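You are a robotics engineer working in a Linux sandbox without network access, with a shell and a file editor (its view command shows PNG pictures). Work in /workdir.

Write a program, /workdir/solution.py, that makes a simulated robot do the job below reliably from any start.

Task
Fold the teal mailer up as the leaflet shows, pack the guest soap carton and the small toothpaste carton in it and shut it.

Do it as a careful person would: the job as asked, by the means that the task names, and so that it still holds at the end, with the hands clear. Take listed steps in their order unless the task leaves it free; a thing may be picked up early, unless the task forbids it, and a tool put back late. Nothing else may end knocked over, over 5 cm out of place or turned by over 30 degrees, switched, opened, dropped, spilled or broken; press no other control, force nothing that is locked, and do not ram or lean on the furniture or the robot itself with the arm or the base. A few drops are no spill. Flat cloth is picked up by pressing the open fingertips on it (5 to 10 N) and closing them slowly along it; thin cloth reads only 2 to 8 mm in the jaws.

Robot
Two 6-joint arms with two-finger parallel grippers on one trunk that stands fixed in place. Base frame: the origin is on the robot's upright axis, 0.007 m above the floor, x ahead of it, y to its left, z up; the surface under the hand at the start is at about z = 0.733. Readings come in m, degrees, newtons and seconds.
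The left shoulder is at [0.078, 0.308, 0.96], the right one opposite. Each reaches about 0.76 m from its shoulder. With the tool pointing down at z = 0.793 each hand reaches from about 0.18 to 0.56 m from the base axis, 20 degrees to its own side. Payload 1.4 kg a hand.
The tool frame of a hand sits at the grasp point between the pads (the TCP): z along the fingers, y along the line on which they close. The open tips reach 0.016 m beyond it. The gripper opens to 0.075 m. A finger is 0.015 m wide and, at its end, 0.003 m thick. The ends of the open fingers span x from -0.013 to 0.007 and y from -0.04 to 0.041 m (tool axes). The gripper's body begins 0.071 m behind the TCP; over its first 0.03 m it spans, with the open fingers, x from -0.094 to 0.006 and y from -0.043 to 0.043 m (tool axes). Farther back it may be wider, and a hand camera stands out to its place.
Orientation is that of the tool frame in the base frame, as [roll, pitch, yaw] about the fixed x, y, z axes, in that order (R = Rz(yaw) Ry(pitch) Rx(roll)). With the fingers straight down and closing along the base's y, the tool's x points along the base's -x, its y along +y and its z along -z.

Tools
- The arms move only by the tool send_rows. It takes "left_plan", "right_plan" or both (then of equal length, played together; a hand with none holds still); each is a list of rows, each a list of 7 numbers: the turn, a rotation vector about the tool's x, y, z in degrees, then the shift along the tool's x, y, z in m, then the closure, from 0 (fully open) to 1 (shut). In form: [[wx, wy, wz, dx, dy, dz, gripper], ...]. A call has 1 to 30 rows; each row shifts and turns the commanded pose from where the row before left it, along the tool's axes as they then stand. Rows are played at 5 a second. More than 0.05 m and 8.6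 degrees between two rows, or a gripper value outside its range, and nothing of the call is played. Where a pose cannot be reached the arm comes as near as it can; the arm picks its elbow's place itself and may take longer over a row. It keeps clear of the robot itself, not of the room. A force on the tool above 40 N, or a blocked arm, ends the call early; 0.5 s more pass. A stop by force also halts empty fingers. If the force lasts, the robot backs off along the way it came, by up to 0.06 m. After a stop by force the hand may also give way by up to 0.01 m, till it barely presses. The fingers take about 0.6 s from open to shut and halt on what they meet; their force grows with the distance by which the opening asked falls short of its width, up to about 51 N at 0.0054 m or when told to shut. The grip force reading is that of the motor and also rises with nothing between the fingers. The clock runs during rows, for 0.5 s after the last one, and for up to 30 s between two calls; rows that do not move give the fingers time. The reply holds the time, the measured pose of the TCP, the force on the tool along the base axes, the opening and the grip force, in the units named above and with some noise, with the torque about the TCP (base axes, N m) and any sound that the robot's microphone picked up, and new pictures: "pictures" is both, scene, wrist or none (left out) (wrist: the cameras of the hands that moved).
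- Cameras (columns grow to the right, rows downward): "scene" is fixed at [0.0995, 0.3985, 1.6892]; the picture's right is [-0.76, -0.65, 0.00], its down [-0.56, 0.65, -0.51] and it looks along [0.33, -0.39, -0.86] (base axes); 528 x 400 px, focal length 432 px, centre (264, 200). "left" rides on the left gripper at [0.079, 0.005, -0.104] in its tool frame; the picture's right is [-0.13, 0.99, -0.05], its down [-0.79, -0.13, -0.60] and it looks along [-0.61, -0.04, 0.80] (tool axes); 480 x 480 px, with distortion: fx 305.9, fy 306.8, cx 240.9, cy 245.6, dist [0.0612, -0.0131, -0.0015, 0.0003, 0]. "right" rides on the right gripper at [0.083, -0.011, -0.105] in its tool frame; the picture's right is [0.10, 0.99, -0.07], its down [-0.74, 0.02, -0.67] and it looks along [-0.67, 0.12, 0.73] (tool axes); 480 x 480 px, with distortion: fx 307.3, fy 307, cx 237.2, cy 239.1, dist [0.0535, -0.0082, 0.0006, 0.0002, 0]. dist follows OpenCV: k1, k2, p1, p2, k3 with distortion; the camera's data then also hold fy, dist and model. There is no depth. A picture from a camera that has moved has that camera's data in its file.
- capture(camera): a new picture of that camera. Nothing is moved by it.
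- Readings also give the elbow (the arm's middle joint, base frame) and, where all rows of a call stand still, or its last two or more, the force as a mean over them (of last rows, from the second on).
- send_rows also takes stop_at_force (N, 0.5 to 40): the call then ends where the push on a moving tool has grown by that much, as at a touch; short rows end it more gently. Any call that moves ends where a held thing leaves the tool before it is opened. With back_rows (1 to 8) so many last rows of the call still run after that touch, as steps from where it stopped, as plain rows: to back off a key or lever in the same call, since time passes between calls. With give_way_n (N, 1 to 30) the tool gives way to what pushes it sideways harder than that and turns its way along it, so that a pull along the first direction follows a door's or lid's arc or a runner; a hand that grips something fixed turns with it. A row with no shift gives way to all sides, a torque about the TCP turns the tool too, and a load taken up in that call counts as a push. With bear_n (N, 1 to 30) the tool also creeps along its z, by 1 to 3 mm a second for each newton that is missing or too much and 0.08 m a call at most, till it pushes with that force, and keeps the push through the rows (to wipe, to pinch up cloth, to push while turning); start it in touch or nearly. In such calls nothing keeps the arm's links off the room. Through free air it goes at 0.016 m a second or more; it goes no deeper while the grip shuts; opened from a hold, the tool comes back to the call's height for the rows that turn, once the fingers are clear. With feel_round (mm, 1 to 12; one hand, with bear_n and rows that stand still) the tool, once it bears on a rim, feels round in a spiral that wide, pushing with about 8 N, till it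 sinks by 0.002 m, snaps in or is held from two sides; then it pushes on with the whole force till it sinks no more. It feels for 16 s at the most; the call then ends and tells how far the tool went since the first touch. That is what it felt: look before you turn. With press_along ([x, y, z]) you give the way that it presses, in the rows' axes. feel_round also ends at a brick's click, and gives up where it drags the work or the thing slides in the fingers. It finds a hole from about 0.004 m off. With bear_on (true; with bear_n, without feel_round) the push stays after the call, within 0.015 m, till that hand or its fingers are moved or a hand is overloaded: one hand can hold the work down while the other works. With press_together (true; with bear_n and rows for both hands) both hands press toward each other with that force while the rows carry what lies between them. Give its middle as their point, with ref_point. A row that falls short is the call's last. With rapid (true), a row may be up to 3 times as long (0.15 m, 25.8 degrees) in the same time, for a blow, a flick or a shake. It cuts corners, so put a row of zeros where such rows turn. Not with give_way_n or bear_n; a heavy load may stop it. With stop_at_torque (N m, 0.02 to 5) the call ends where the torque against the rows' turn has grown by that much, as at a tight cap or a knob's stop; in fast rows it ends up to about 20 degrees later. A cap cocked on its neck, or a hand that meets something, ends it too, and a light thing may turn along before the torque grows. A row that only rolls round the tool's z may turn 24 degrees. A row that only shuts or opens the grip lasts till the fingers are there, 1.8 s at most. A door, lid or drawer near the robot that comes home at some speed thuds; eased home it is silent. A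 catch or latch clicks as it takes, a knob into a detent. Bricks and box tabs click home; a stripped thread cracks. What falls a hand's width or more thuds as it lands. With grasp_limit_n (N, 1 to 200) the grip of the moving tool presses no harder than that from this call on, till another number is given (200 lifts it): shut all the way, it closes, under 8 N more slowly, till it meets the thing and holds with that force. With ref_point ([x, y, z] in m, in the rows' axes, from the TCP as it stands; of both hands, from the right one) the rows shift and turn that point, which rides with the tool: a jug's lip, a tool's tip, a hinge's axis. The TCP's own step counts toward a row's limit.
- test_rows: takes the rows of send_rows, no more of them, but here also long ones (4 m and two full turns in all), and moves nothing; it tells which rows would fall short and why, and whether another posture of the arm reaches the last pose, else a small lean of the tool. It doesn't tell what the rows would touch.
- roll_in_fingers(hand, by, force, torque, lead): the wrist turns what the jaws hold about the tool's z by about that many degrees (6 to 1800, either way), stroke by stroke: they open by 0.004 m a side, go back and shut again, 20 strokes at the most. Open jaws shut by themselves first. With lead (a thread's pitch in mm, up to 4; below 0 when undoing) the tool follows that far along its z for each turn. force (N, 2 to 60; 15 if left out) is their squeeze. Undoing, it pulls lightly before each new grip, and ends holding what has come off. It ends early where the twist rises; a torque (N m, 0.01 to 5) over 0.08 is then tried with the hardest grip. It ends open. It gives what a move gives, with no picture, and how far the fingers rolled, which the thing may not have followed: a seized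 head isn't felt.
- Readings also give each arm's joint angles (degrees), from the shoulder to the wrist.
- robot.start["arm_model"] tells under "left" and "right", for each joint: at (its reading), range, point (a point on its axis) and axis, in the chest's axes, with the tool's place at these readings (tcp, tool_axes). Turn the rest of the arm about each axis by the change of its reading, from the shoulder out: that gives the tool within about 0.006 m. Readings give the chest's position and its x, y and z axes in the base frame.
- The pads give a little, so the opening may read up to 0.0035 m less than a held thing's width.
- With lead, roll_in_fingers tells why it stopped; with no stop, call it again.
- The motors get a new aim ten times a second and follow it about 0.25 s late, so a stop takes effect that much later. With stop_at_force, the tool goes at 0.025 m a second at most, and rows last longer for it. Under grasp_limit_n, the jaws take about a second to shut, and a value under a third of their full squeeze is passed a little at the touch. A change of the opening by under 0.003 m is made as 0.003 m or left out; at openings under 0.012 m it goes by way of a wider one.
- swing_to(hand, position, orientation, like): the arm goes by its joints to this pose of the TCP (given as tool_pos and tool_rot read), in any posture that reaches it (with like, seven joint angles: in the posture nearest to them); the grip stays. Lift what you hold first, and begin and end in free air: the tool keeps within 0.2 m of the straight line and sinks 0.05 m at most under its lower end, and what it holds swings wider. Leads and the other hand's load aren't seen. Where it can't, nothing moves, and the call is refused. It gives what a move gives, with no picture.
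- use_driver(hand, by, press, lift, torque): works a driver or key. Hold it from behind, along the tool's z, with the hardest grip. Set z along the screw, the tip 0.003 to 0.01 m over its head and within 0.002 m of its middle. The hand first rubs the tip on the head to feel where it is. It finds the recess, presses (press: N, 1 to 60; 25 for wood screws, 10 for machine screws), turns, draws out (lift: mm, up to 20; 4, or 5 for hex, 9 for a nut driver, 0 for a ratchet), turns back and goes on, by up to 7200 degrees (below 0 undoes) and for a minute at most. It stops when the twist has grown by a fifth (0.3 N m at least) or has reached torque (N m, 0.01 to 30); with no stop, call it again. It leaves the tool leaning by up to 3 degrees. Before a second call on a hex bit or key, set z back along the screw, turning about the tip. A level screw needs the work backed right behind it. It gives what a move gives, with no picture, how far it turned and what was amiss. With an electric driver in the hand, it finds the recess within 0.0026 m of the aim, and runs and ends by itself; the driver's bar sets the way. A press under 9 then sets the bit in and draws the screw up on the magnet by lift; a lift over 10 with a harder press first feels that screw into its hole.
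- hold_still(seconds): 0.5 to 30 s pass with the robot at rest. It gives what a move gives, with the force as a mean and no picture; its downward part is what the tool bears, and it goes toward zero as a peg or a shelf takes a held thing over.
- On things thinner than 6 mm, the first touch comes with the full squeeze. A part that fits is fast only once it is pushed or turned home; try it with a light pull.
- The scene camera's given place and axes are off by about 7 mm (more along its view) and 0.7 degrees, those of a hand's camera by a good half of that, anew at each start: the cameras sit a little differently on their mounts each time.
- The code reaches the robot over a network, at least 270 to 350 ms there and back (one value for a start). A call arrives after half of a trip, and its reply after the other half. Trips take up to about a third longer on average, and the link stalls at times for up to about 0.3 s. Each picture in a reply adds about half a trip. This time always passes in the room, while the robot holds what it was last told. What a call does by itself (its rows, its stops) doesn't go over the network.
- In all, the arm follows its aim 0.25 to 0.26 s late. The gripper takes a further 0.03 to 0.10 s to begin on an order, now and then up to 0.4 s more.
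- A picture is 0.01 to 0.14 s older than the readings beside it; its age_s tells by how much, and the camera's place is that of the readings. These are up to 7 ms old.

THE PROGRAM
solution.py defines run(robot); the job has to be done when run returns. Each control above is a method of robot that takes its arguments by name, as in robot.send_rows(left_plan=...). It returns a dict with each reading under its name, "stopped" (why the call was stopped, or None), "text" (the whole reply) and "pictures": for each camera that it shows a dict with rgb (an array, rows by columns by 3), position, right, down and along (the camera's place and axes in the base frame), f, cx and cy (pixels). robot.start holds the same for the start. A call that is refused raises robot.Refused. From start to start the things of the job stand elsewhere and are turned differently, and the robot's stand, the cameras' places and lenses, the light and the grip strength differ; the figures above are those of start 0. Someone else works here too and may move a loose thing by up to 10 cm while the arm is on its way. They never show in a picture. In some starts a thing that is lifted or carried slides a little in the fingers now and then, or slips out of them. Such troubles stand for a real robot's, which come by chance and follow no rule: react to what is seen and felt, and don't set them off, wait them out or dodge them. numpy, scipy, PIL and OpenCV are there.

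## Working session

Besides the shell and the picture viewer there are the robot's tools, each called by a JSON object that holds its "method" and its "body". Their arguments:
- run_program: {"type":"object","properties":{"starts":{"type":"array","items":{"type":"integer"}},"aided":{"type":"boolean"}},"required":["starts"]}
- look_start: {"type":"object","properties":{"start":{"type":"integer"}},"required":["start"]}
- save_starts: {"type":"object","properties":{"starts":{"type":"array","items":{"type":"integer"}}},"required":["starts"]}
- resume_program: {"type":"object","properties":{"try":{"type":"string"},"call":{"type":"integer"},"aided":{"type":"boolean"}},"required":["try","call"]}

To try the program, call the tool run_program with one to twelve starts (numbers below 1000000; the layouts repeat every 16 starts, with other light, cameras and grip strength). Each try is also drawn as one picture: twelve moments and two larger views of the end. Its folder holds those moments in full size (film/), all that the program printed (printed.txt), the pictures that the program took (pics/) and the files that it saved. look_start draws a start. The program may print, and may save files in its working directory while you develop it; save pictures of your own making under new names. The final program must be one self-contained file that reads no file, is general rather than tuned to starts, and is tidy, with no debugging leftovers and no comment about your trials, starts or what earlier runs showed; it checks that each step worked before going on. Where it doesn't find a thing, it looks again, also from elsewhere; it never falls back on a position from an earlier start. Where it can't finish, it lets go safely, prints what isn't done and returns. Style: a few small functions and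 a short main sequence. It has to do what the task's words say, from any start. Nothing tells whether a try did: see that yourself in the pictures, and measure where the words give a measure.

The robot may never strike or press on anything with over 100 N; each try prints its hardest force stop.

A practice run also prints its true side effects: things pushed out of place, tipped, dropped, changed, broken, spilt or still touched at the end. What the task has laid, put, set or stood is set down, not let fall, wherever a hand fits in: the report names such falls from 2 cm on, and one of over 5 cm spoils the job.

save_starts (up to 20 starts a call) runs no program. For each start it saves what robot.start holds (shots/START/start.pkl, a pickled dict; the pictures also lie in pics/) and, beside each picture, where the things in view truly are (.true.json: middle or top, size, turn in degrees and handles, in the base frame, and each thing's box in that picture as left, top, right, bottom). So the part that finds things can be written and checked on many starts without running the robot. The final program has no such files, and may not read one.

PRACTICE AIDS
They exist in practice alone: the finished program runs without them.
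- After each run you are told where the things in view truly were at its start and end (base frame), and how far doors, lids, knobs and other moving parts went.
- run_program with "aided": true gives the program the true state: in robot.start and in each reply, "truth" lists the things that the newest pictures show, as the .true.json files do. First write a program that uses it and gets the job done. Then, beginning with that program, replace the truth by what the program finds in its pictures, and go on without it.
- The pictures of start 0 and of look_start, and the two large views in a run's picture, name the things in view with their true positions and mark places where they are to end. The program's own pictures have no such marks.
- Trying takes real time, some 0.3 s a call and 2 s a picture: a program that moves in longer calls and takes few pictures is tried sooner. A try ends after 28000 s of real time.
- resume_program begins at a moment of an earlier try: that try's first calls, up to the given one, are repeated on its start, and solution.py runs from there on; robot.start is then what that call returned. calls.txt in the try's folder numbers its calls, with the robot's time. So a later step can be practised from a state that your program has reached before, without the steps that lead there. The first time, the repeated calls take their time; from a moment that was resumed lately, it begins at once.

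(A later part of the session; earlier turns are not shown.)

{"method": "run_program", "body": {"starts": [16,17,20,21,23,24,25,26,27,28,29,31], "aided": true}}

```text
start 16: the program ran to its end; ended at 1019 s after 471 calls; force stops 0; side effects: gift box flap is still touched; picture: runs/079_start16/film.png
truly, at the start (base frame, m): teal mailer middle [0.444, -0.121, 0.735], turned -132.0 degrees; guest soap carton middle [0.484, 0.201, 0.742], turned -151.0 degrees; teal mailer inside top [0.447, -0.124, 0.736], turned -132.0 degrees; small toothpaste carton middle [0.358, -0.4, 0.743], turned -116.0 degrees; teal mailer right inner wall middle [0.316, -0.266, 0.735], turned to 0.0 degrees (shut 90.0, open 0.0); teal mailer right wall top middle [0.338, -0.241, 0.735], turned to 0.0 degrees (shut 90.0, open 0.0); teal mailer right back ear middle [0.433, -0.264, 0.735], turned to 0.0 degrees (shut 90.0, open 0.0); teal mailer right outer wall middle [0.362, -0.214, 0.735], turned to -0.0 degrees (shut 90.0, open 0.0); teal mailer right lid wing middle [0.506, -0.316, 0.735], turned to 0.0 degrees (shut 90.0, open 0.0); teal mailer right front ear middle [0.303, -0.149, 0.735], turned to -0.0 degrees (shut 90.0, open 0.0); teal mailer back wall middle [0.51, -0.179, 0.735], turned to -0.0 degrees (shut 90.0, open 0.0); teal mailer lid middle [0.575, -0.237, 0.735], turned to -0.0 degrees (shut 90.0, open 0.0); teal mailer front wall middle [0.379, -0.063, 0.735], turned to 0.0 degrees (shut 90.0, open 0.0); teal mailer tuck flap middle [0.637, -0.291, 0.735], turned to -0.0 degrees (shut 90.0, open 0.0); teal mailer left back ear middle [0.586, -0.092, 0.735], turned to 0.0 degrees (shut 90.0, open 0.0); teal mailer left lid wing middle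 [0.645, -0.158, 0.735], turned to 0.0 degrees (shut 90.0, open 0.0)
truly, at the end (base frame, m): teal mailer middle [0.271, -0.089, 0.767], turned -133.0 degrees; guest soap carton middle [0.296, -0.109, 0.758], turned -133.0 degrees; teal mailer inside top [0.274, -0.092, 0.766], turned -133.0 degrees; small toothpaste carton middle [0.296, -0.065, 0.779], turned 47.0 degrees; teal mailer lid middle [0.348, -0.16, 0.837], turned to 11.1 degrees (shut 90.0, open 0.0); teal mailer tuck flap middle [0.348, -0.16, 0.904], turned to 74.5 degrees (shut 90.0, open 0.0); teal mailer right lid wing middle [0.272, -0.233, 0.839], turned to 14.3 degrees (shut 90.0, open 0.0); teal mailer right wall top middle [0.236, -0.179, 0.818], turned to 94.7 degrees (shut 90.0, open 0.0); teal mailer back wall middle [0.318, -0.133, 0.761], turned to 90.0 degrees (shut 90.0, open 0.0); teal mailer right back ear middle [0.241, -0.184, 0.774], turned to 89.5 degrees (shut 90.0, open 0.0); teal mailer right inner wall middle [0.225, -0.164, 0.793], turned to 84.7 degrees (shut 90.0, open 0.0); teal mailer right outer wall middle [0.221, -0.17, 0.793], turned to 89.6 degrees (shut 90.0, open 0.0); teal mailer left lid wing middle [0.419, -0.083, 0.837], turned to 1.4 degrees (shut 90.0, open 0.0); teal mailer front wall middle [0.25, -0.069, 0.825], turned to 89.5 degrees (shut 90.0, open 0.0); teal mailer left wall top middle [0.359, -0.048, 0.818], turned to 93.9 degrees (shut 90.0, open 0.0); teal mailer left inner wall middle [0.343, -0.038, 0.793], turned to 85.4 degrees (shut 90.0, open 0.0)
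truly, parts that move: teal mailer right inner wall turns from 90 (shut) to 0 (open) degrees: 0 at the start, 0 to 109.4 on the way, 84.7 at the end; teal mailer right wall top turns from 90 (shut) to 0 (open) degrees: 0 at the start, 0 to 99.3 on the way, 94.7 at the end; teal mailer right back ear turns from 90 (shut) to 0 (open) degrees: 0 at the start, -14.6 to 155.8 on the way, 89.5 at the end; teal mailer right outer wall turns from 90 (shut) to 0 (open) degrees: -0 at the start, -0 to 90.4 on the way, 89.6 at the end; teal mailer right lid wing turns from 90 (shut) to 0 (open) degrees: 0 at the start, -0.5 to 32.2 on the way, 14.3 at the end; teal mailer right front ear turns from 90 (shut) to 0 (open) degrees: -0 at the start, -27.8 to 164.1 on the way, 89.5 at the end; teal mailer back wall turns from 90 (shut) to 0 (open) degrees: -0 at the start, -0 to 143.1 on the way, 90 at the end; teal mailer lid turns from 90 (shut) to 0 (open) degrees: -0 at the start, -5.6 to 49.2 on the way, 11.1 at the end
EXC Trouble('the mailer is not to be seen as it should be') [('steps', 1586), ('shut_lid', 1312), ('see', 743)]

start 17: the program ran to its end; ended at 929 s after 414 calls; force stops 0; side effects: none; picture: runs/079_start17/film.png
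truly, at the start (base frame, m): teal mailer middle [0.503, 0.091, 0.741], turned -8.0 degrees; guest soap carton middle [0.384, 0.393, 0.75], turned 153.0 degrees; small toothpaste carton middle [0.527, -0.141, 0.751], turned 20.0 degrees; teal mailer left back ear middle [0.402, 0.194, 0.741], turned to 0.0 degrees (shut 90.0, open 0.0); teal mailer left lid wing middle [0.425, 0.28, 0.741], turned to 0.0 degrees (shut 90.0, open 0.0); teal mailer left inner wall middle [0.311, 0.12, 0.741], turned to 0.0 degrees (shut 90.0, open 0.0); teal mailer left wall top middle [0.345, 0.115, 0.741], turned to 0.0 degrees (shut 90.0, open 0.0); teal mailer left outer wall middle [0.38, 0.11, 0.741], turned to -0.0 degrees (shut 90.0, open 0.0); teal mailer back wall middle [0.516, 0.178, 0.741], turned to -0.0 degrees (shut 90.0, open 0.0); teal mailer lid middle [0.529, 0.264, 0.741], turned to -0.0 degrees (shut 90.0, open 0.0); teal mailer left front ear middle [0.377, 0.022, 0.741], turned to -0.0 degrees (shut 90.0, open 0.0); teal mailer tuck flap middle [0.541, 0.346, 0.741], turned to -0.0 degrees (shut 90.0, open 0.0); teal mailer front wall middle [0.49, 0.004, 0.741], turned to 0.0 degrees (shut 90.0, open 0.0); teal mailer right lid wing middle [0.633, 0.249, 0.741], turned to 0.0 degrees (shut 90.0, open 0.0); teal mailer right back ear middle [0.63, 0.16, 0.741], turned to 0.0 degrees (shut 90.0, open 0.0)
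truly, at the end (base frame, m): teal mailer middle [0.454, 0.009, 0.741], turned -87.0 degrees; teal mailer left wall top middle [0.45, 0.099, 0.804], turned to 91.2 degrees (shut 90.0, open 0.0); teal mailer left outer wall middle [0.449, 0.103, 0.773], turned to 89.6 degrees (shut 90.0, open 0.0); teal mailer right wall top middle [0.457, -0.081, 0.805], turned to 82.0 degrees (shut 90.0, open 0.0); teal mailer left inner wall middle [0.45, 0.096, 0.773], turned to 88.1 degrees (shut 90.0, open 0.0); teal mailer left lid wing middle [0.451, 0.086, 0.78], turned to 103.2 degrees (shut 90.0, open 0.0); teal mailer right outer wall middle [0.458, -0.084, 0.773], turned to 89.6 degrees (shut 90.0, open 0.0); teal mailer right inner wall middle [0.457, -0.077, 0.774], turned to 97.3 degrees (shut 90.0, open 0.0); teal mailer lid middle [0.454, 0.009, 0.802], turned to 91.5 degrees (shut 90.0, open 0.0); teal mailer front wall middle [0.397, 0.007, 0.773], turned to 89.5 degrees (shut 90.0, open 0.0); teal mailer tuck flap middle [0.4, 0.007, 0.772], turned to 88.1 degrees (shut 90.0, open 0.0); teal mailer back wall middle [0.509, 0.012, 0.773], turned to 91.0 degrees (shut 90.0, open 0.0)
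truly, parts that move: teal mailer left back ear turns from 90 (shut) to 0 (open) degrees: 0 at the start, -14.7 to 152.6 on the way, 89.5 at the end; teal mailer left lid wing turns from 90 (shut) to 0 (open) degrees: 0 at the start, -5 to 172 on the way, 103.2 at the end; teal mailer left inner wall turns from 90 (shut) to 0 (open) degrees: 0 at the start, 0 to 107.3 on the way, 88.1 at the end; teal mailer left wall top turns from 90 (shut) to 0 (open) degrees: 0 at the start, 0 to 99.3 on the way, 91.2 at the end; teal mailer left outer wall turns from 90 (shut) to 0 (open) degrees: -0 at the start, -0 to 90.4 on the way, 89.6 at the end; teal mailer back wall turns from 90 (shut) to 0 (open) degrees: -0 at the start, -0 to 143.2 on the way, 91 at the end; teal mailer lid turns from 90 (shut) to 0 (open) degrees: -0 at the start, -2.3 to 91.5 on the way, 91.5 at the end; teal mailer left front ear turns from 90 (shut) to 0 (open) degrees: -0 at the start, -17.9 to 161.8 on the way, 89.5 at the end

start 20: the program ran to its end; ended at 669 s after 328 calls; force stops 0; side effects: gift box left back ear is still touched; gift box left dust is still touched; picture: runs/079_start20/film.png
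truly, at the start (base frame, m): teal mailer middle [0.442, -0.177, 0.747], turned -98.0 degrees; guest soap carton middle [0.471, 0.2, 0.755], turned 47.0 degrees; teal mailer inside top [0.446, -0.178, 0.748], turned -98.0 degrees; small toothpaste carton middle [0.475, -0.546, 0.755], turned -32.0 degrees; teal mailer right inner wall middle [0.414, -0.369, 0.747], turned to 0.0 degrees (shut 90.0, open 0.0); teal mailer right wall top middle [0.419, -0.335, 0.747], turned to 0.0 degrees (shut 90.0, open 0.0); teal mailer right front ear middle [0.34, -0.278, 0.747], turned to -0.0 degrees (shut 90.0, open 0.0); teal mailer right outer wall middle [0.424, -0.301, 0.747], turned to -0.0 degrees (shut 90.0, open 0.0)
truly, at the end (base frame, m): teal mailer middle [0.493, -0.002, 0.759], turned -41.0 degrees; guest soap carton middle [0.466, 0.395, 0.755], turned -90.0 degrees; teal mailer inside top [0.496, 0.001, 0.76], turned -41.0 degrees; small toothpaste carton middle [0.475, -0.546, 0.755], turned -32.0 degrees; teal mailer left back ear middle [0.453, 0.108, 0.784], turned to 62.1 degrees (shut 90.0, open 0.0); teal mailer left outer wall middle [0.399, 0.08, 0.757], turned to 4.0 degrees (shut 90.0, open 0.0); teal mailer left wall top middle [0.373, 0.103, 0.758], turned to 0.0 degrees (shut 90.0, open 0.0); teal mailer front wall middle [0.458, -0.041, 0.8], turned to 85.9 degrees (shut 90.0, open 0.0); teal mailer left front ear middle [0.406, 0.036, 0.793], turned to 89.6 degrees (shut 90.0, open 0.0); teal mailer left inner wall middle [0.347, 0.125, 0.759], turned to -0.0 degrees (shut 90.0, open 0.0); teal mailer left lid wing middle [0.471, 0.126, 0.852], turned to 48.7 degrees (shut 90.0, open 0.0); teal mailer right front ear middle [0.541,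 -0.08, 0.8], turned to 92.3 degrees (shut 90.0, open 0.0); teal mailer back wall middle [0.542, 0.055, 0.775], turned to 60.6 degrees (shut 90.0, open 0.0); teal mailer right outer wall middle [0.588, -0.084, 0.764], turned to 0.1 degrees (shut 90.0, open 0.0); teal mailer lid middle [0.556, 0.076, 0.854], turned to 33.3 degrees (shut 90.0, open 0.0); teal mailer right back ear middle [0.598, -0.019, 0.793], turned to 86.1 degrees (shut 90.0, open 0.0)
truly, parts that move: teal mailer right inner wall turns from 90 (shut) to 0 (open) degrees: 0 at the start, 0 to 0 on the way, -0 at the end; teal mailer right wall top turns from 90 (shut) to 0 (open) degrees: 0 at the start, 0 to 0 on the way, -0 at the end; teal mailer right front ear turns from 90 (shut) to 0 (open) degrees: -0 at the start, -18.3 to 161.9 on the way, 92.3 at the end; teal mailer right outer wall turns from 90 (shut) to 0 (open) degrees: -0 at the start, -0 to 2.4 on the way, 0.1 at the end; teal mailer right back ear turns from 90 (shut) to 0 (open) degrees: 0 at the start, -18.8 to 150.9 on the way, 86.1 at the end; teal mailer front wall turns from 90 (shut) to 0 (open) degrees: 0 at the start, 0 to 144.5 on the way, 85.9 at the end; teal mailer back wall turns from 90 (shut) to 0 (open) degrees: -0 at the start, -0 to 144.7 on the way, 60.6 at the end; teal mailer right lid wing turns from 90 (shut) to 0 (open) degrees: 0 at the start, 0 to 113.3 on the way, 57.6 at the end
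EXC Trouble('the tabs of the right wall do not go into their slots') [('steps', 1586), ('fold_sides', 1201), ('fold_side', 1192), ('_dev_tabs', 1582), ('seat_tabs', 1182)]

start 21: the program ran to its end; ended at 979 s after 462 calls; force stops 0; side effects: none; picture: runs/079_start21/film.png
truly, at the start (base frame, m): teal mailer middle [0.334, 0.016, 0.749], turned -96.0 degrees; guest soap carton middle [0.343, 0.321, 0.758], turned -84.0 degrees; teal mailer inside top [0.338, 0.016, 0.751], turned -96.0 degrees; small toothpaste carton middle [0.341, -0.29, 0.758], turned -168.0 degrees; teal mailer left inner wall middle [0.353, 0.21, 0.749], turned to 0.0 degrees (shut 90.0, open 0.0); teal mailer left wall top middle [0.35, 0.175, 0.749], turned to 0.0 degrees (shut 90.0, open 0.0); teal mailer left outer wall middle [0.346, 0.141, 0.749], turned to -0.0 degrees (shut 90.0, open 0.0); teal mailer left front ear middle [0.259, 0.139, 0.749], turned to -0.0 degrees (shut 90.0, open 0.0); teal mailer left back ear middle [0.432, 0.122, 0.749], turned to 0.0 degrees (shut 90.0, open 0.0); teal mailer right front ear middle [0.237, -0.09, 0.749], turned to -0.0 degrees (shut 90.0, open 0.0); teal mailer right outer wall middle [0.322, -0.108, 0.749], turned to -0.0 degrees (shut 90.0, open 0.0); teal mailer right wall top middle [0.319, -0.143, 0.749], turned to 0.0 degrees (shut 90.0, open 0.0); teal mailer front wall middle [0.247, 0.025, 0.749], turned to 0.0 degrees (shut 90.0, open 0.0); teal mailer right inner wall middle [0.316, -0.177, 0.749], turned to 0.0 degrees (shut 90.0, open 0.0); teal mailer left lid wing middle [0.519, 0.104, 0.749], turned to 0.0 degrees (shut 90.0, open 0.0); teal mailer back wall middle [0.422, 0.008, 0.749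], turned to -0.0 degrees (shut 90.0, open 0.0)
truly, at the end (base frame, m): teal mailer middle [0.414, -0.011, 0.749], turned -85.0 degrees; teal mailer left wall top middle [0.406, 0.079, 0.813], turned to 86.5 degrees (shut 90.0, open 0.0); teal mailer right wall top middle [0.422, -0.101, 0.813], turned to 83.2 degrees (shut 90.0, open 0.0); teal mailer left outer wall middle [0.406, 0.082, 0.781], turned to 89.6 degrees (shut 90.0, open 0.0); teal mailer right outer wall middle [0.422, -0.104, 0.781], turned to 89.6 degrees (shut 90.0, open 0.0); teal mailer left inner wall middle [0.407, 0.075, 0.782], turned to 92.8 degrees (shut 90.0, open 0.0); teal mailer right inner wall middle [0.421, -0.097, 0.782], turned to 96.1 degrees (shut 90.0, open 0.0); teal mailer front wall middle [0.357, -0.016, 0.781], turned to 89.3 degrees (shut 90.0, open 0.0); teal mailer tuck flap middle [0.36, -0.016, 0.78], turned to 88.3 degrees (shut 90.0, open 0.0); teal mailer lid middle [0.414, -0.011, 0.81], turned to 91.3 degrees (shut 90.0, open 0.0); teal mailer back wall middle [0.47, -0.007, 0.781], turned to 91.1 degrees (shut 90.0, open 0.0); mailer leaflet middle [0.753, 0.109, 0.88], turned -84.0 degrees
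truly, parts that move: teal mailer left inner wall turns from 90 (shut) to 0 (open) degrees: 0 at the start, 0 to 107.2 on the way, 92.8 at the end; teal mailer left wall top turns from 90 (shut) to 0 (open) degrees: 0 at the start, 0 to 99.4 on the way, 86.5 at the end; teal mailer left outer wall turns from 90 (shut) to 0 (open) degrees: -0 at the start, -0 to 90.4 on the way, 89.6 at the end; teal mailer left front ear turns from 90 (shut) to 0 (open) degrees: -0 at the start, -20.4 to 163.1 on the way, 89.5 at the end; teal mailer left back ear turns from 90 (shut) to 0 (open) degrees: 0 at the start, -16.6 to 157.1 on the way, 89.5 at the end; teal mailer right front ear turns from 90 (shut) to 0 (open) degrees: -0 at the start, -20.4 to 164.1 on the way, 89.5 at the end; teal mailer right outer wall turns from 90 (shut) to 0 (open) degrees: -0 at the start, -0 to 90.4 on the way, 89.6 at the end; teal mailer right wall top turns from 90 (shut) to 0 (open) degrees: 0 at the start, 0 to 99.2 on the way, 83.2 at the end
EXC Trouble('the lid does not stay shut') [('steps', 1586), ('shut_lid', 1315)]

start 23: the program ran to its end; ended at 956 s after 433 calls; force stops 0; side effects: none; picture: runs/079_start23/film.png
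truly, at the start (base frame, m): teal mailer middle [0.364, -0.065, 0.745], turned -102.0 degrees; guest soap carton middle [0.38, 0.273, 0.752], turned -175.0 degrees; teal mailer inside top [0.367, -0.066, 0.746], turned -102.0 degrees; small toothpaste carton middle [0.27, -0.404, 0.753], turned -104.0 degrees; teal mailer left front ear middle [0.302, 0.065, 0.745], turned to -0.0 degrees (shut 90.0, open 0.0); teal mailer front wall middle [0.278, -0.048, 0.745], turned to 0.0 degrees (shut 90.0, open 0.0); teal mailer left outer wall middle [0.389, 0.057, 0.745], turned to -0.0 degrees (shut 90.0, open 0.0); teal mailer left wall top middle [0.395, 0.091, 0.745], turned to 0.0 degrees (shut 90.0, open 0.0); teal mailer left inner wall middle [0.402, 0.125, 0.745], turned to 0.0 degrees (shut 90.0, open 0.0); teal mailer right front ear middle [0.256, -0.161, 0.745], turned to -0.0 degrees (shut 90.0, open 0.0); teal mailer right outer wall middle [0.339, -0.188, 0.745], turned to -0.0 degrees (shut 90.0, open 0.0); teal mailer right wall top middle [0.332, -0.222, 0.745], turned to 0.0 degrees (shut 90.0, open 0.0); teal mailer right inner wall middle [0.325, -0.255, 0.745], turned to 0.0 degrees (shut 90.0, open 0.0); teal mailer left back ear middle [0.471, 0.03, 0.745], turned to 0.0 degrees (shut 90.0, open 0.0); teal mailer right back ear middle [0.426, -0.195, 0.745], turned to 0.0 degrees (shut 90.0, open 0.0); teal mailer back wall middle [0.45, -0.083, 0.745], turned to -0.0 degrees (shut 90.0, open 0.0)
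truly, at the end (base frame, m): teal mailer middle [0.418, -0.008, 0.745], turned -87.0 degrees; teal mailer right wall top middle [0.423, -0.098, 0.809], turned to 81.0 degrees (shut 90.0, open 0.0); teal mailer left wall top middle [0.414, 0.082, 0.808], turned to 89.3 degrees (shut 90.0, open 0.0); teal mailer right outer wall middle [0.423, -0.101, 0.777], turned to 89.6 degrees (shut 90.0, open 0.0); teal mailer left outer wall middle [0.413, 0.086, 0.777], turned to 89.6 degrees (shut 90.0, open 0.0); teal mailer right inner wall middle [0.422, -0.094, 0.778], turned to 98.2 degrees (shut 90.0, open 0.0); teal mailer left inner wall middle [0.414, 0.078, 0.777], turned to 90.0 degrees (shut 90.0, open 0.0); teal mailer left lid wing middle [0.415, 0.069, 0.783], turned to 103.2 degrees (shut 90.0, open 0.0); teal mailer lid middle [0.418, -0.008, 0.806], turned to 91.3 degrees (shut 90.0, open 0.0); teal mailer front wall middle [0.361, -0.011, 0.776], turned to 89.3 degrees (shut 90.0, open 0.0); mailer leaflet middle [0.774, -0.043, 0.876], turned -100.0 degrees
truly, parts that move: teal mailer left front ear turns from 90 (shut) to 0 (open) degrees: -0 at the start, -26.6 to 164.2 on the way, 89.5 at the end; teal mailer front wall turns from 90 (shut) to 0 (open) degrees: 0 at the start, 0 to 147.5 on the way, 89.3 at the end; teal mailer left outer wall turns from 90 (shut) to 0 (open) degrees: -0 at the start, -0 to 90.4 on the way, 89.6 at the end; teal mailer left wall top turns from 90 (shut) to 0 (open) degrees: 0 at the start, 0 to 98.4 on the way, 89.3 at the end; teal mailer left inner wall turns from 90 (shut) to 0 (open) degrees: 0 at the start, 0 to 106.4 on the way, 90 at the end; teal mailer right front ear turns from 90 (shut) to 0 (open) degrees: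 -0 at the start, -26.6 to 164.4 on the way, 89.5 at the end; teal mailer right outer wall turns from 90 (shut) to 0 (open) degrees: -0 at the start, -0 to 90.5 on the way, 89.6 at the end; teal mailer right wall top turns from 90 (shut) to 0 (open) degrees: 0 at the start, 0 to 91.6 on the way, 81 at the end

start 24: the program ran to its end; ended at 978 s after 446 calls; force stops 0; side effects: none; picture: runs/079_start24/film.png
truly, at the start (base frame, m): teal mailer middle [0.43, 0.011, 0.748], turned -99.0 degrees; guest soap carton middle [0.453, 0.277, 0.756], turned 74.0 degrees; teal mailer inside top [0.434, 0.01, 0.75], turned -99.0 degrees; small toothpaste carton middle [0.395, -0.333, 0.756], turned -123.0 degrees; teal mailer right front ear middle [0.326, -0.089, 0.748], turned to -0.0 degrees (shut 90.0, open 0.0); teal mailer left front ear middle [0.362, 0.138, 0.748], turned to -0.0 degrees (shut 90.0, open 0.0); teal mailer front wall middle [0.343, 0.024, 0.748], turned to 0.0 degrees (shut 90.0, open 0.0); teal mailer right wall top middle [0.404, -0.147, 0.748], turned to 0.0 degrees (shut 90.0, open 0.0); teal mailer right inner wall middle [0.399, -0.181, 0.748], turned to 0.0 degrees (shut 90.0, open 0.0); teal mailer right outer wall middle [0.41, -0.113, 0.748], turned to -0.0 degrees (shut 90.0, open 0.0); teal mailer left outer wall middle [0.449, 0.134, 0.748], turned to -0.0 degrees (shut 90.0, open 0.0); teal mailer left wall top middle [0.455, 0.168, 0.748], turned to 0.0 degrees (shut 90.0, open 0.0); teal mailer left inner wall middle [0.46, 0.202, 0.748], turned to 0.0 degrees (shut 90.0, open 0.0); teal mailer right back ear middle [0.497, -0.117, 0.748], turned to 0.0 degrees (shut 90.0, open 0.0); teal mailer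 left back ear middle [0.533, 0.11, 0.748], turned to 0.0 degrees (shut 90.0, open 0.0); teal mailer back wall middle [0.517, -0.003, 0.748], turned to -0.0 degrees (shut 90.0, open 0.0)
truly, at the end (base frame, m): teal mailer middle [0.403, 0.0, 0.748], turned -84.0 degrees; teal mailer left wall top middle [0.393, 0.09, 0.812], turned to 86.0 degrees (shut 90.0, open 0.0); teal mailer right wall top middle [0.412, -0.089, 0.812], turned to 83.8 degrees (shut 90.0, open 0.0); teal mailer left outer wall middle [0.393, 0.093, 0.78], turned to 89.6 degrees (shut 90.0, open 0.0); teal mailer left inner wall middle [0.394, 0.086, 0.781], turned to 93.4 degrees (shut 90.0, open 0.0); teal mailer right outer wall middle [0.412, -0.093, 0.78], turned to 89.6 degrees (shut 90.0, open 0.0); teal mailer right inner wall middle [0.411, -0.086, 0.781], turned to 95.6 degrees (shut 90.0, open 0.0); teal mailer front wall middle [0.346, -0.005, 0.78], turned to 89.3 degrees (shut 90.0, open 0.0); teal mailer lid middle [0.403, 0.0, 0.809], turned to 91.3 degrees (shut 90.0, open 0.0)
truly, parts that move: teal mailer right front ear turns from 90 (shut) to 0 (open) degrees: -0 at the start, -27.5 to 164.8 on the way, 89.5 at the end; teal mailer left front ear turns from 90 (shut) to 0 (open) degrees: -0 at the start, -27.5 to 164.3 on the way, 89.5 at the end; teal mailer front wall turns from 90 (shut) to 0 (open) degrees: 0 at the start, 0 to 147.8 on the way, 89.3 at the end; teal mailer right wall top turns from 90 (shut) to 0 (open) degrees: 0 at the start, 0 to 98.9 on the way, 83.8 at the end; teal mailer right inner wall turns from 90 (shut) to 0 (open) degrees: 0 at the start, 0 to 106.4 on the way, 95.6 at the end; teal mailer right outer wall turns from 90 (shut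) to 0 (open) degrees: -0 at the start, -0 to 90.4 on the way, 89.6 at the end; teal mailer left outer wall turns from 90 (shut) to 0 (open) degrees: -0 at the start, -0 to 90.4 on the way, 89.6 at the end; teal mailer left wall top turns from 90 (shut) to 0 (open) degrees: 0 at the start, 0 to 98.4 on the way, 86 at the end

start 25: the program ran to its end; ended at 944 s after 431 calls; force stops 0; side effects: none; picture: runs/079_start25/film.png
truly, at the start (base frame, m): teal mailer middle [0.424, -0.105, 0.736], turned -57.0 degrees; guest soap carton middle [0.49, 0.276, 0.745], turned -65.0 degrees; teal mailer inside top [0.428, -0.103, 0.738], turned -57.0 degrees; small toothpaste carton middle [0.415, -0.422, 0.746], turned -22.0 degrees; teal mailer front wall middle [0.351, -0.153, 0.736], turned to 0.0 degrees (shut 90.0, open 0.0); teal mailer right front ear middle [0.415, -0.248, 0.736], turned to -0.0 degrees (shut 90.0, open 0.0); teal mailer left front ear middle [0.289, -0.056, 0.736], turned to -0.0 degrees (shut 90.0, open 0.0); teal mailer right outer wall middle [0.493, -0.21, 0.736], turned to -0.0 degrees (shut 90.0, open 0.0); teal mailer right wall top middle [0.512, -0.239, 0.736], turned to 0.0 degrees (shut 90.0, open 0.0); teal mailer left outer wall middle [0.356, 0.0, 0.736], turned to -0.0 degrees (shut 90.0, open 0.0); teal mailer right inner wall middle [0.53, -0.267, 0.736], turned to 0.0 degrees (shut 90.0, open 0.0); teal mailer back wall middle [0.498, -0.057, 0.736], turned to -0.0 degrees (shut 90.0, open 0.0); teal mailer right back ear middle [0.56, -0.154, 0.736], turned to 0.0 degrees (shut 90.0, open 0.0); teal mailer left wall top middle [0.337, 0.029, 0.736], turned to 0.0 degrees (shut 90.0, open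 0.0); teal mailer left back ear middle [0.434, 0.039, 0.736], turned to 0.0 degrees (shut 90.0, open 0.0); teal mailer left inner wall middle [0.318, 0.058, 0.736], turned to 0.0 degrees (shut 90.0, open 0.0)
truly, at the end (base frame, m): teal mailer middle [0.393, -0.017, 0.736], turned -89.0 degrees; teal mailer right wall top middle [0.394, -0.107, 0.8], turned to 83.9 degrees (shut 90.0, open 0.0); teal mailer right outer wall middle [0.394, -0.11, 0.768], turned to 89.6 degrees (shut 90.0, open 0.0); teal mailer right inner wall middle [0.394, -0.103, 0.769], turned to 95.4 degrees (shut 90.0, open 0.0); teal mailer left wall top middle [0.391, 0.074, 0.8], turned to 88.8 degrees (shut 90.0, open 0.0); teal mailer left outer wall middle [0.391, 0.077, 0.768], turned to 89.6 degrees (shut 90.0, open 0.0); teal mailer left inner wall middle [0.392, 0.07, 0.769], turned to 90.5 degrees (shut 90.0, open 0.0); teal mailer left lid wing middle [0.393, 0.06, 0.775], turned to 103.1 degrees (shut 90.0, open 0.0); teal mailer lid middle [0.393, -0.017, 0.797], turned to 91.4 degrees (shut 90.0, open 0.0); teal mailer front wall middle [0.336, -0.017, 0.768], turned to 89.4 degrees (shut 90.0, open 0.0); teal mailer back wall middle [0.449, -0.016, 0.768], turned to 91.0 degrees (shut 90.0, open 0.0)
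truly, parts that move: teal mailer front wall turns from 90 (shut) to 0 (open) degrees: 0 at the start, 0 to 147.4 on the way, 89.4 at the end; teal mailer right front ear turns from 90 (shut) to 0 (open) degrees: -0 at the start, -26 to 164 on the way, 89.5 at the end; teal mailer left front ear turns from 90 (shut) to 0 (open) degrees: -0 at the start, -26 to 164.3 on the way, 89.5 at the end; teal mailer right outer wall turns from 90 (shut) to 0 (open) degrees: -0 at the start, -0 to 90.4 on the way, 89.6 at the end; teal mailer right wall top turns from 90 (shut) to 0 (open) degrees: 0 at the start, 0 to 98.5 on the way, 83.9 at the end; teal mailer left outer wall turns from 90 (shut) to 0 (open) degrees: -0 at the start, -0 to 90.4 on the way, 89.6 at the end; teal mailer right inner wall turns from 90 (shut) to 0 (open) degrees: 0 at the start, 0 to 107.4 on the way, 95.4 at the end; teal mailer back wall turns from 90 (shut) to 0 (open) degrees: -0 at the start, -0 to 143.6 on the way, 91 at the end

start 26: the program ran to its end; ended at 715 s after 353 calls; force stops 0; side effects: gift box left back ear is still touched; gift box lid is still touched; gift box right dust is still touched; gift box right inner is still touched; picture: runs/079_start26/film.png
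truly, at the start (base frame, m): teal mailer middle [0.388, -0.058, 0.732], turned -64.0 degrees; guest soap carton middle [0.424, 0.211, 0.74], turned 70.0 degrees; teal mailer inside top [0.392, -0.057, 0.733], turned -64.0 degrees; small toothpaste carton middle [0.383, -0.399, 0.741], turned -125.0 degrees; teal mailer left outer wall middle [0.333, 0.054, 0.732], turned to -0.0 degrees (shut 90.0, open 0.0); teal mailer left wall top middle [0.318, 0.085, 0.732], turned to 0.0 degrees (shut 90.0, open 0.0); teal mailer right front ear middle [0.361, -0.2, 0.732], turned to -0.0 degrees (shut 90.0, open 0.0); teal mailer left inner wall middle [0.303, 0.116, 0.732], turned to 0.0 degrees (shut 90.0, open 0.0); teal mailer left front ear middle [0.26, 0.007, 0.732], turned to -0.0 degrees (shut 90.0, open 0.0); teal mailer left back ear middle [0.416, 0.083, 0.732], turned to 0.0 degrees (shut 90.0, open 0.0); teal mailer front wall middle [0.309, -0.097, 0.732], turned to 0.0 degrees (shut 90.0, open 0.0); teal mailer right outer wall middle [0.443, -0.171, 0.732], turned to -0.0 degrees (shut 90.0, open 0.0); teal mailer right wall top middle [0.458, -0.202, 0.732], turned to 0.0 degrees (shut 90.0, open 0.0); teal mailer right inner wall middle [0.473, -0.233, 0.732], turned to 0.0 degrees (shut 90.0, open 0.0); teal mailer back wall middle [0.467, -0.02, 0.732], turned to -0.0 degrees (shut 90.0, open 0.0); teal mailer left lid wing middle [0.499, 0.113, 0.732], turned to 0.0 degrees (shut 90.0, open 0.0)
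truly, at the end (base frame, m): teal mailer middle [0.411, 0.02, 0.732], turned -100.0 degrees; teal mailer inside top [0.415, 0.019, 0.733], turned -100.0 degrees; teal mailer left back ear middle [0.459, 0.097, 0.763], turned to 102.4 degrees (shut 90.0, open 0.0); teal mailer right back ear middle [0.427, -0.074, 0.763], turned to 89.3 degrees (shut 90.0, open 0.0); teal mailer right outer wall middle [0.394, -0.073, 0.763], turned to 87.9 degrees (shut 90.0, open 0.0); teal mailer left front ear middle [0.393, 0.115, 0.764], turned to 88.8 degrees (shut 90.0, open 0.0); teal mailer right wall top middle [0.394, -0.073, 0.798], turned to 13.5 degrees (shut 90.0, open 0.0); teal mailer left outer wall middle [0.434, 0.143, 0.732], turned to 0.7 degrees (shut 90.0, open 0.0); teal mailer right front ear middle [0.361, -0.062, 0.764], turned to 90.1 degrees (shut 90.0, open 0.0); teal mailer right inner wall middle [0.396, -0.065, 0.831], turned to 4.0 degrees (shut 90.0, open 0.0); teal mailer left wall top middle [0.44, 0.177, 0.733], turned to 0.0 degrees (shut 90.0, open 0.0); teal mailer back wall middle [0.468, 0.01, 0.763], turned to 87.5 degrees (shut 90.0, open 0.0); teal mailer left lid wing middle [0.496, 0.112, 0.849], turned to 0.0 degrees (shut 90.0, open 0.0); teal mailer front wall middle [0.353, 0.031, 0.763], turned to 84.2 degrees (shut 90.0, open 0.0); teal mailer left inner wall middle [0.446, 0.211, 0.733], turned to -0.0 degrees (shut 90.0, open 0.0); teal mailer lid middle [0.477, 0.008, 0.849], turned to -5.0 degrees (shut 90.0, open 0.0)
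truly, parts that move: teal mailer left outer wall turns from 90 (shut) to 0 (open) degrees: -0 at the start, -0 to 6.4 on the way, 0.7 at the end; teal mailer left wall top turns from 90 (shut) to 0 (open) degrees: 0 at the start, 0 to 0 on the way, 0 at the end; teal mailer right front ear turns from 90 (shut) to 0 (open) degrees: -0 at the start, -10.1 to 160.2 on the way, 90.1 at the end; teal mailer left inner wall turns from 90 (shut) to 0 (open) degrees: 0 at the start, 0 to 0 on the way, -0 at the end; teal mailer left front ear turns from 90 (shut) to 0 (open) degrees: -0 at the start, -10.1 to 157.3 on the way, 88.8 at the end; teal mailer left back ear turns from 90 (shut) to 0 (open) degrees: 0 at the start, -19.4 to 156.9 on the way, 102.4 at the end; teal mailer front wall turns from 90 (shut) to 0 (open) degrees: 0 at the start, -0.2 to 141.3 on the way, 84.2 at the end; teal mailer right outer wall turns from 90 (shut) to 0 (open) degrees: -0 at the start, -0 to 91.1 on the way, 87.9 at the end
EXC Trouble('the tabs of the right wall do not go into their slots') [('steps', 1586), ('fold_sides', 1201), ('fold_side', 1192), ('_dev_tabs', 1582), ('seat_tabs', 1182)]

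start 27: the program ran to its end; ended at 937 s after 436 calls; force stops 0; side effects: none; picture: runs/079_start27/film.png
truly, at the start (base frame, m): teal mailer middle [0.284, -0.149, 0.748], turned -91.0 degrees; guest soap carton middle [0.355, 0.168, 0.756], turned -138.0 degrees; teal mailer inside top [0.288, -0.149, 0.75], turned -91.0 degrees; small toothpaste carton middle [0.239, -0.553, 0.756], turned 106.0 degrees; teal mailer left outer wall middle [0.287, -0.024, 0.748], turned to -0.0 degrees (shut 90.0, open 0.0); teal mailer left wall top middle [0.288, 0.011, 0.748], turned to 0.0 degrees (shut 90.0, open 0.0); teal mailer right inner wall middle [0.28, -0.343, 0.748], turned to 0.0 degrees (shut 90.0, open 0.0); teal mailer left front ear middle [0.2, -0.032, 0.748], turned to -0.0 degrees (shut 90.0, open 0.0); teal mailer left inner wall middle [0.288, 0.045, 0.748], turned to 0.0 degrees (shut 90.0, open 0.0); teal mailer right wall top middle [0.281, -0.309, 0.748], turned to 0.0 degrees (shut 90.0, open 0.0); teal mailer left back ear middle [0.373, -0.036, 0.748], turned to 0.0 degrees (shut 90.0, open 0.0); teal mailer right outer wall middle [0.282, -0.274, 0.748], turned to -0.0 degrees (shut 90.0, open 0.0); teal mailer front wall middle [0.197, -0.147, 0.748], turned to 0.0 degrees (shut 90.0, open 0.0); teal mailer right back ear middle [0.369, -0.266, 0.748], turned to 0.0 degrees (shut 90.0, open 0.0); teal mailer back wall middle [0.372, -0.151, 0.748], turned to -0.0 degrees (shut 90.0, open 0.0); teal mailer right front ear middle [0.195, -0.262, 0.748], turned to -0.0 degrees (shut 90.0, open 0.0)
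truly, at the end (base frame, m): teal mailer middle [0.407, -0.005, 0.748], turned -92.0 degrees; teal mailer left wall top middle [0.411, 0.085, 0.811], turned to 85.8 degrees (shut 90.0, open 0.0); teal mailer right wall top middle [0.404, -0.095, 0.812], turned to 83.3 degrees (shut 90.0, open 0.0); teal mailer left outer wall middle [0.411, 0.089, 0.78], turned to 89.6 degrees (shut 90.0, open 0.0); teal mailer left inner wall middle [0.411, 0.081, 0.781], turned to 93.5 degrees (shut 90.0, open 0.0); teal mailer right outer wall middle [0.404, -0.098, 0.78], turned to 89.6 degrees (shut 90.0, open 0.0); teal mailer right inner wall middle [0.404, -0.091, 0.781], turned to 96.0 degrees (shut 90.0, open 0.0); teal mailer lid middle [0.408, -0.005, 0.809], turned to 91.3 degrees (shut 90.0, open 0.0); teal mailer front wall middle [0.35, -0.003, 0.779], turned to 89.3 degrees (shut 90.0, open 0.0); mailer leaflet middle [0.717, -0.131, 0.879], turned -103.0 degrees
truly, parts that move: teal mailer left outer wall turns from 90 (shut) to 0 (open) degrees: -0 at the start, -0 to 90.4 on the way, 89.6 at the end; teal mailer left wall top turns from 90 (shut) to 0 (open) degrees: 0 at the start, 0 to 99.5 on the way, 85.8 at the end; teal mailer right inner wall turns from 90 (shut) to 0 (open) degrees: 0 at the start, 0 to 107.2 on the way, 96 at the end; teal mailer left front ear turns from 90 (shut) to 0 (open) degrees: -0 at the start, -27.8 to 163.8 on the way, 89.5 at the end; teal mailer left inner wall turns from 90 (shut) to 0 (open) degrees: 0 at the start, 0 to 108.5 on the way, 93.5 at the end; teal mailer right wall top turns from 90 (shut) to 0 (open) degrees: 0 at the start, 0 to 99.4 on the way, 83.3 at the end; teal mailer left back ear turns from 90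 (shut) to 0 (open) degrees: 0 at the start, -14.9 to 157.9 on the way, 89.5 at the end; teal mailer right outer wall turns from 90 (shut) to 0 (open) degrees: -0 at the start, -0 to 90.4 on the way, 89.6 at the end

start 28: the program ran to its end; ended at 1028 s after 478 calls; force stops 0; side effects: none; picture: runs/079_start28/film.png
truly, at the start (base frame, m): teal mailer middle [0.437, -0.099, 0.737], turned -102.0 degrees; guest soap carton middle [0.53, 0.239, 0.745], turned 87.0 degrees; teal mailer inside top [0.441, -0.099, 0.738], turned -102.0 degrees; small toothpaste carton middle [0.558, -0.36, 0.745], turned -51.0 degrees; teal mailer left front ear middle [0.376, 0.032, 0.737], turned to -0.0 degrees (shut 90.0, open 0.0); teal mailer front wall middle [0.351, -0.08, 0.737], turned to 0.0 degrees (shut 90.0, open 0.0); teal mailer left outer wall middle [0.462, 0.024, 0.737], turned to -0.0 degrees (shut 90.0, open 0.0); teal mailer left wall top middle [0.47, 0.058, 0.737], turned to 0.0 degrees (shut 90.0, open 0.0); teal mailer left inner wall middle [0.477, 0.091, 0.737], turned to 0.0 degrees (shut 90.0, open 0.0); teal mailer right inner wall middle [0.397, -0.289, 0.737], turned to 0.0 degrees (shut 90.0, open 0.0); teal mailer right front ear middle [0.328, -0.193, 0.737], turned to -0.0 degrees (shut 90.0, open 0.0); teal mailer right wall top middle [0.404, -0.255, 0.737], turned to 0.0 degrees (shut 90.0, open 0.0); teal mailer left back ear middle [0.545, -0.004, 0.737], turned to 0.0 degrees (shut 90.0, open 0.0); teal mailer back wall middle [0.523, -0.117, 0.737], turned to -0.0 degrees (shut 90.0, open 0.0); teal mailer right outer wall middle [0.411, -0.221, 0.737], turned to -0.0 degrees (shut 90.0, open 0.0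)
truly, at the end (base frame, m): teal mailer middle [0.438, -0.003, 0.737], turned -95.0 degrees; guest soap carton middle [0.461, -0.004, 0.748], turned -94.0 degrees; small toothpaste carton middle [0.401, -0.023, 0.748], turned -93.0 degrees; teal mailer left wall top middle [0.445, 0.087, 0.8], turned to 82.3 degrees (shut 90.0, open 0.0); teal mailer right wall top middle [0.43, -0.093, 0.8], turned to 82.5 degrees (shut 90.0, open 0.0); teal mailer left outer wall middle [0.446, 0.09, 0.769], turned to 89.6 degrees (shut 90.0, open 0.0); teal mailer left lid wing middle [0.443, 0.075, 0.782], turned to 99.7 degrees (shut 90.0, open 0.0); teal mailer right outer wall middle [0.43, -0.096, 0.769], turned to 89.6 degrees (shut 90.0, open 0.0); teal mailer right lid wing middle [0.43, -0.074, 0.785], turned to 117.3 degrees (shut 90.0, open 0.0); teal mailer tuck flap middle [0.384, 0.001, 0.782], turned to 95.2 degrees (shut 90.0, open 0.0); teal mailer lid middle [0.439, -0.003, 0.805], turned to 83.8 degrees (shut 90.0, open 0.0); teal mailer front wall middle [0.381, 0.002, 0.768], turned to 89.2 degrees (shut 90.0, open 0.0)
truly, parts that move: teal mailer left front ear turns from 90 (shut) to 0 (open) degrees: -0 at the start, -23 to 163.2 on the way, 89.5 at the end; teal mailer front wall turns from 90 (shut) to 0 (open) degrees: 0 at the start, 0 to 146.3 on the way, 89.2 at the end; teal mailer left outer wall turns from 90 (shut) to 0 (open) degrees: -0 at the start, -0 to 90.4 on the way, 89.6 at the end; teal mailer left wall top turns from 90 (shut) to 0 (open) degrees: 0 at the start, 0 to 99.5 on the way, 82.3 at the end; teal mailer left inner wall turns from 90 (shut) to 0 (open) degrees: 0 at the start, 0 to 105.9 on the way, 96.9 at the end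; teal mailer right inner wall turns from 90 (shut) to 0 (open) degrees: 0 at the start, 0 to 107.6 on the way, 96.8 at the end; teal mailer right front ear turns from 90 (shut) to 0 (open) degrees: -0 at the start, -23 to 162.6 on the way, 89.5 at the end; teal mailer right wall top turns from 90 (shut) to 0 (open) degrees: 0 at the start, 0 to 99.4 on the way, 82.5 at the end

start 29: the program ran to its end; ended at 613 s after 306 calls; force stops 0; side effects: gift box left back ear is still touched; gift box right dust is still touched; gift box right inner is still touched; picture: runs/079_start29/film.png
truly, at the start (base frame, m): teal mailer middle [0.405, -0.054, 0.738], turned -95.0 degrees; guest soap carton middle [0.573, 0.145, 0.746], turned 154.0 degrees; teal mailer inside top [0.409, -0.055, 0.74], turned -95.0 degrees; small toothpaste carton middle [0.376, -0.484, 0.746], turned -82.0 degrees; teal mailer right inner wall middle [0.387, -0.248, 0.738], turned to 0.0 degrees (shut 90.0, open 0.0); teal mailer right wall top middle [0.39, -0.213, 0.738], turned to 0.0 degrees (shut 90.0, open 0.0); teal mailer right front ear middle [0.308, -0.161, 0.738], turned to -0.0 degrees (shut 90.0, open 0.0); teal mailer right outer wall middle [0.393, -0.179, 0.738], turned to -0.0 degrees (shut 90.0, open 0.0); teal mailer right back ear middle [0.48, -0.177, 0.738], turned to 0.0 degrees (shut 90.0, open 0.0); teal mailer front wall middle [0.317, -0.046, 0.738], turned to 0.0 degrees (shut 90.0, open 0.0); teal mailer right lid wing middle [0.569, -0.175, 0.738], turned to 0.0 degrees (shut 90.0, open 0.0); teal mailer back wall middle [0.493, -0.062, 0.738], turned to -0.0 degrees (shut 90.0, open 0.0); teal mailer left inner wall middle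 [0.423, 0.139, 0.738], turned to 0.0 degrees (shut 90.0, open 0.0); teal mailer left wall top middle [0.42, 0.105, 0.738], turned to 0.0 degrees (shut 90.0, open 0.0); teal mailer lid middle [0.579, -0.071, 0.738], turned to -0.0 degrees (shut 90.0, open 0.0); teal mailer left front ear middle [0.329, 0.068, 0.738], turned to -0.0 degrees (shut 90.0, open 0.0)
truly, at the end (base frame, m): teal mailer middle [0.4, 0.025, 0.738], turned -101.0 degrees; small toothpaste carton middle [0.376, -0.484, 0.746], turned -82.0 degrees; teal mailer left back ear middle [0.45, 0.102, 0.771], turned to 103.2 degrees (shut 90.0, open 0.0); teal mailer right outer wall middle [0.383, -0.067, 0.77], turned to 88.4 degrees (shut 90.0, open 0.0); teal mailer left front ear middle [0.384, 0.119, 0.77], turned to 92.4 degrees (shut 90.0, open 0.0); teal mailer right wall top middle [0.383, -0.067, 0.805], turned to 13.1 degrees (shut 90.0, open 0.0); teal mailer left outer wall middle [0.423, 0.148, 0.739], turned to 0.7 degrees (shut 90.0, open 0.0); teal mailer right inner wall middle [0.384, -0.059, 0.838], turned to 4.1 degrees (shut 90.0, open 0.0); teal mailer left wall top middle [0.429, 0.183, 0.739], turned to 0.0 degrees (shut 90.0, open 0.0); teal mailer back wall middle [0.458, 0.015, 0.77], turned to 85.2 degrees (shut 90.0, open 0.0); teal mailer front wall middle [0.343, 0.036, 0.77], turned to 87.1 degrees (shut 90.0, open 0.0); teal mailer left lid wing middle [0.49, 0.116, 0.856], turned to -0.4 degrees (shut 90.0, open 0.0); teal mailer right lid wing middle [0.436, -0.055, 0.86], turned to 113.2 degrees (shut 90.0, open 0.0); teal mailer left inner wall middle [0.436, 0.216, 0.74], turned to 0.0 degrees (shut 90.0, open 0.0); teal mailer lid middle [0.47, 0.012, 0.855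], turned to -5.4 degrees (shut 90.0, open 0.0); teal mailer tuck flap middle [0.485, 0.01, 0.937], turned to -1.2 degrees (shut 90.0, open 0.0)
truly, parts that move: teal mailer right inner wall turns from 90 (shut) to 0 (open) degrees: 0 at the start, 0 to 8.6 on the way, 4.1 at the end; teal mailer right wall top turns from 90 (shut) to 0 (open) degrees: 0 at the start, 0 to 20.7 on the way, 13.1 at the end; teal mailer right front ear turns from 90 (shut) to 0 (open) degrees: -0 at the start, -22.3 to 164.4 on the way, 93.3 at the end; teal mailer right outer wall turns from 90 (shut) to 0 (open) degrees: -0 at the start, -0 to 91.1 on the way, 88.4 at the end; teal mailer right back ear turns from 90 (shut) to 0 (open) degrees: 0 at the start, -16.4 to 151.6 on the way, 89.3 at the end; teal mailer front wall turns from 90 (shut) to 0 (open) degrees: 0 at the start, 0 to 146.1 on the way, 87.1 at the end; teal mailer right lid wing turns from 90 (shut) to 0 (open) degrees: 0 at the start, 0 to 143.4 on the way, 113.2 at the end; teal mailer back wall turns from 90 (shut) to 0 (open) degrees: -0 at the start, -0 to 143.7 on the way, 85.2 at the end
EXC Trouble('the tabs of the right wall do not go into their slots') [('steps', 1586), ('fold_sides', 1201), ('fold_side', 1192), ('_dev_tabs', 1582), ('seat_tabs', 1182)]

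start 31: the program ran to its end; ended at 1053 s after 486 calls; force stops 0; side effects: none; picture: runs/079_start31/film.png
truly, at the start (base frame, m): teal mailer middle [0.446, -0.034, 0.746], turned -134.0 degrees; guest soap carton middle [0.571, 0.289, 0.753], turned 164.0 degrees; teal mailer inside top [0.449, -0.037, 0.747], turned -134.0 degrees; small toothpaste carton middle [0.435, -0.338, 0.754], turned 107.0 degrees; teal mailer right inner wall middle [0.311, -0.173, 0.746], turned to 0.0 degrees (shut 90.0, open 0.0); teal mailer right wall top middle [0.334, -0.149, 0.746], turned to 0.0 degrees (shut 90.0, open 0.0); teal mailer right outer wall middle [0.359, -0.124, 0.746], turned to -0.0 degrees (shut 90.0, open 0.0); teal mailer right front ear middle [0.304, -0.056, 0.746], turned to -0.0 degrees (shut 90.0, open 0.0); teal mailer front wall middle [0.383, 0.027, 0.746], turned to 0.0 degrees (shut 90.0, open 0.0); teal mailer right back ear middle [0.428, -0.177, 0.746], turned to 0.0 degrees (shut 90.0, open 0.0); teal mailer left front ear middle [0.464, 0.109, 0.746], turned to -0.0 degrees (shut 90.0, open 0.0); teal mailer back wall middle [0.509, -0.095, 0.746], turned to -0.0 degrees (shut 90.0, open 0.0); teal mailer right lid wing middle [0.498, -0.231, 0.746], turned to 0.0 degrees (shut 90.0, open 0.0); teal mailer left outer wall middle [0.533, 0.056, 0.746], turned to -0.0 degrees (shut 90.0, open 0.0); teal mailer left wall top middle [0.557, 0.081, 0.746], turned to 0.0 degrees (shut 90.0, open 0.0); teal mailer lid middle [0.571, -0.155, 0.746], turned to -0.0 degrees (shut 90.0, open 0.0)
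truly, at the end (base frame, m): teal mailer middle [0.428, 0.002, 0.746], turned -89.0 degrees; teal mailer right wall top middle [0.43, -0.088, 0.809], turned to 83.1 degrees (shut 90.0, open 0.0); teal mailer left wall top middle [0.426, 0.092, 0.809], turned to 93.8 degrees (shut 90.0, open 0.0); teal mailer right outer wall middle [0.43, -0.092, 0.778], turned to 89.6 degrees (shut 90.0, open 0.0); teal mailer right inner wall middle [0.43, -0.085, 0.779], turned to 96.2 degrees (shut 90.0, open 0.0); teal mailer left outer wall middle [0.426, 0.095, 0.778], turned to 89.6 degrees (shut 90.0, open 0.0); teal mailer left inner wall middle [0.426, 0.088, 0.777], turned to 85.5 degrees (shut 90.0, open 0.0); teal mailer left lid wing middle [0.427, 0.078, 0.784], turned to 103.2 degrees (shut 90.0, open 0.0); teal mailer lid middle [0.428, 0.002, 0.807], turned to 91.3 degrees (shut 90.0, open 0.0); teal mailer front wall middle [0.371, 0.0, 0.777], turned to 89.2 degrees (shut 90.0, open 0.0); teal mailer back wall middle [0.484, 0.003, 0.778], turned to 91.2 degrees (shut 90.0, open 0.0)
truly, parts that move: teal mailer right inner wall turns from 90 (shut) to 0 (open) degrees: 0 at the start, 0 to 110.5 on the way, 96.2 at the end; teal mailer right wall top turns from 90 (shut) to 0 (open) degrees: 0 at the start, 0 to 99.5 on the way, 83.1 at the end; teal mailer right outer wall turns from 90 (shut) to 0 (open) degrees: -0 at the start, -0 to 90.4 on the way, 89.6 at the end; teal mailer right front ear turns from 90 (shut) to 0 (open) degrees: -0 at the start, -27.8 to 162.4 on the way, 89.5 at the end; teal mailer front wall turns from 90 (shut) to 0 (open) degrees: 0 at the start, 0 to 148.3 on the way, 89.2 at the end; teal mailer right back ear turns from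 90 (shut) to 0 (open) degrees: 0 at the start, -14.4 to 158.4 on the way, 89.5 at the end; teal mailer left front ear turns from 90 (shut) to 0 (open) degrees: -0 at the start, -27.8 to 163.6 on the way, 89.5 at the end; teal mailer back wall turns from 90 (shut) to 0 (open) degrees: -0 at the start, -0 to 143 on the way, 91.2 at the end
EXC Trouble('the lid does not stay shut') [('steps', 1586), ('shut_lid', 1315)]
```

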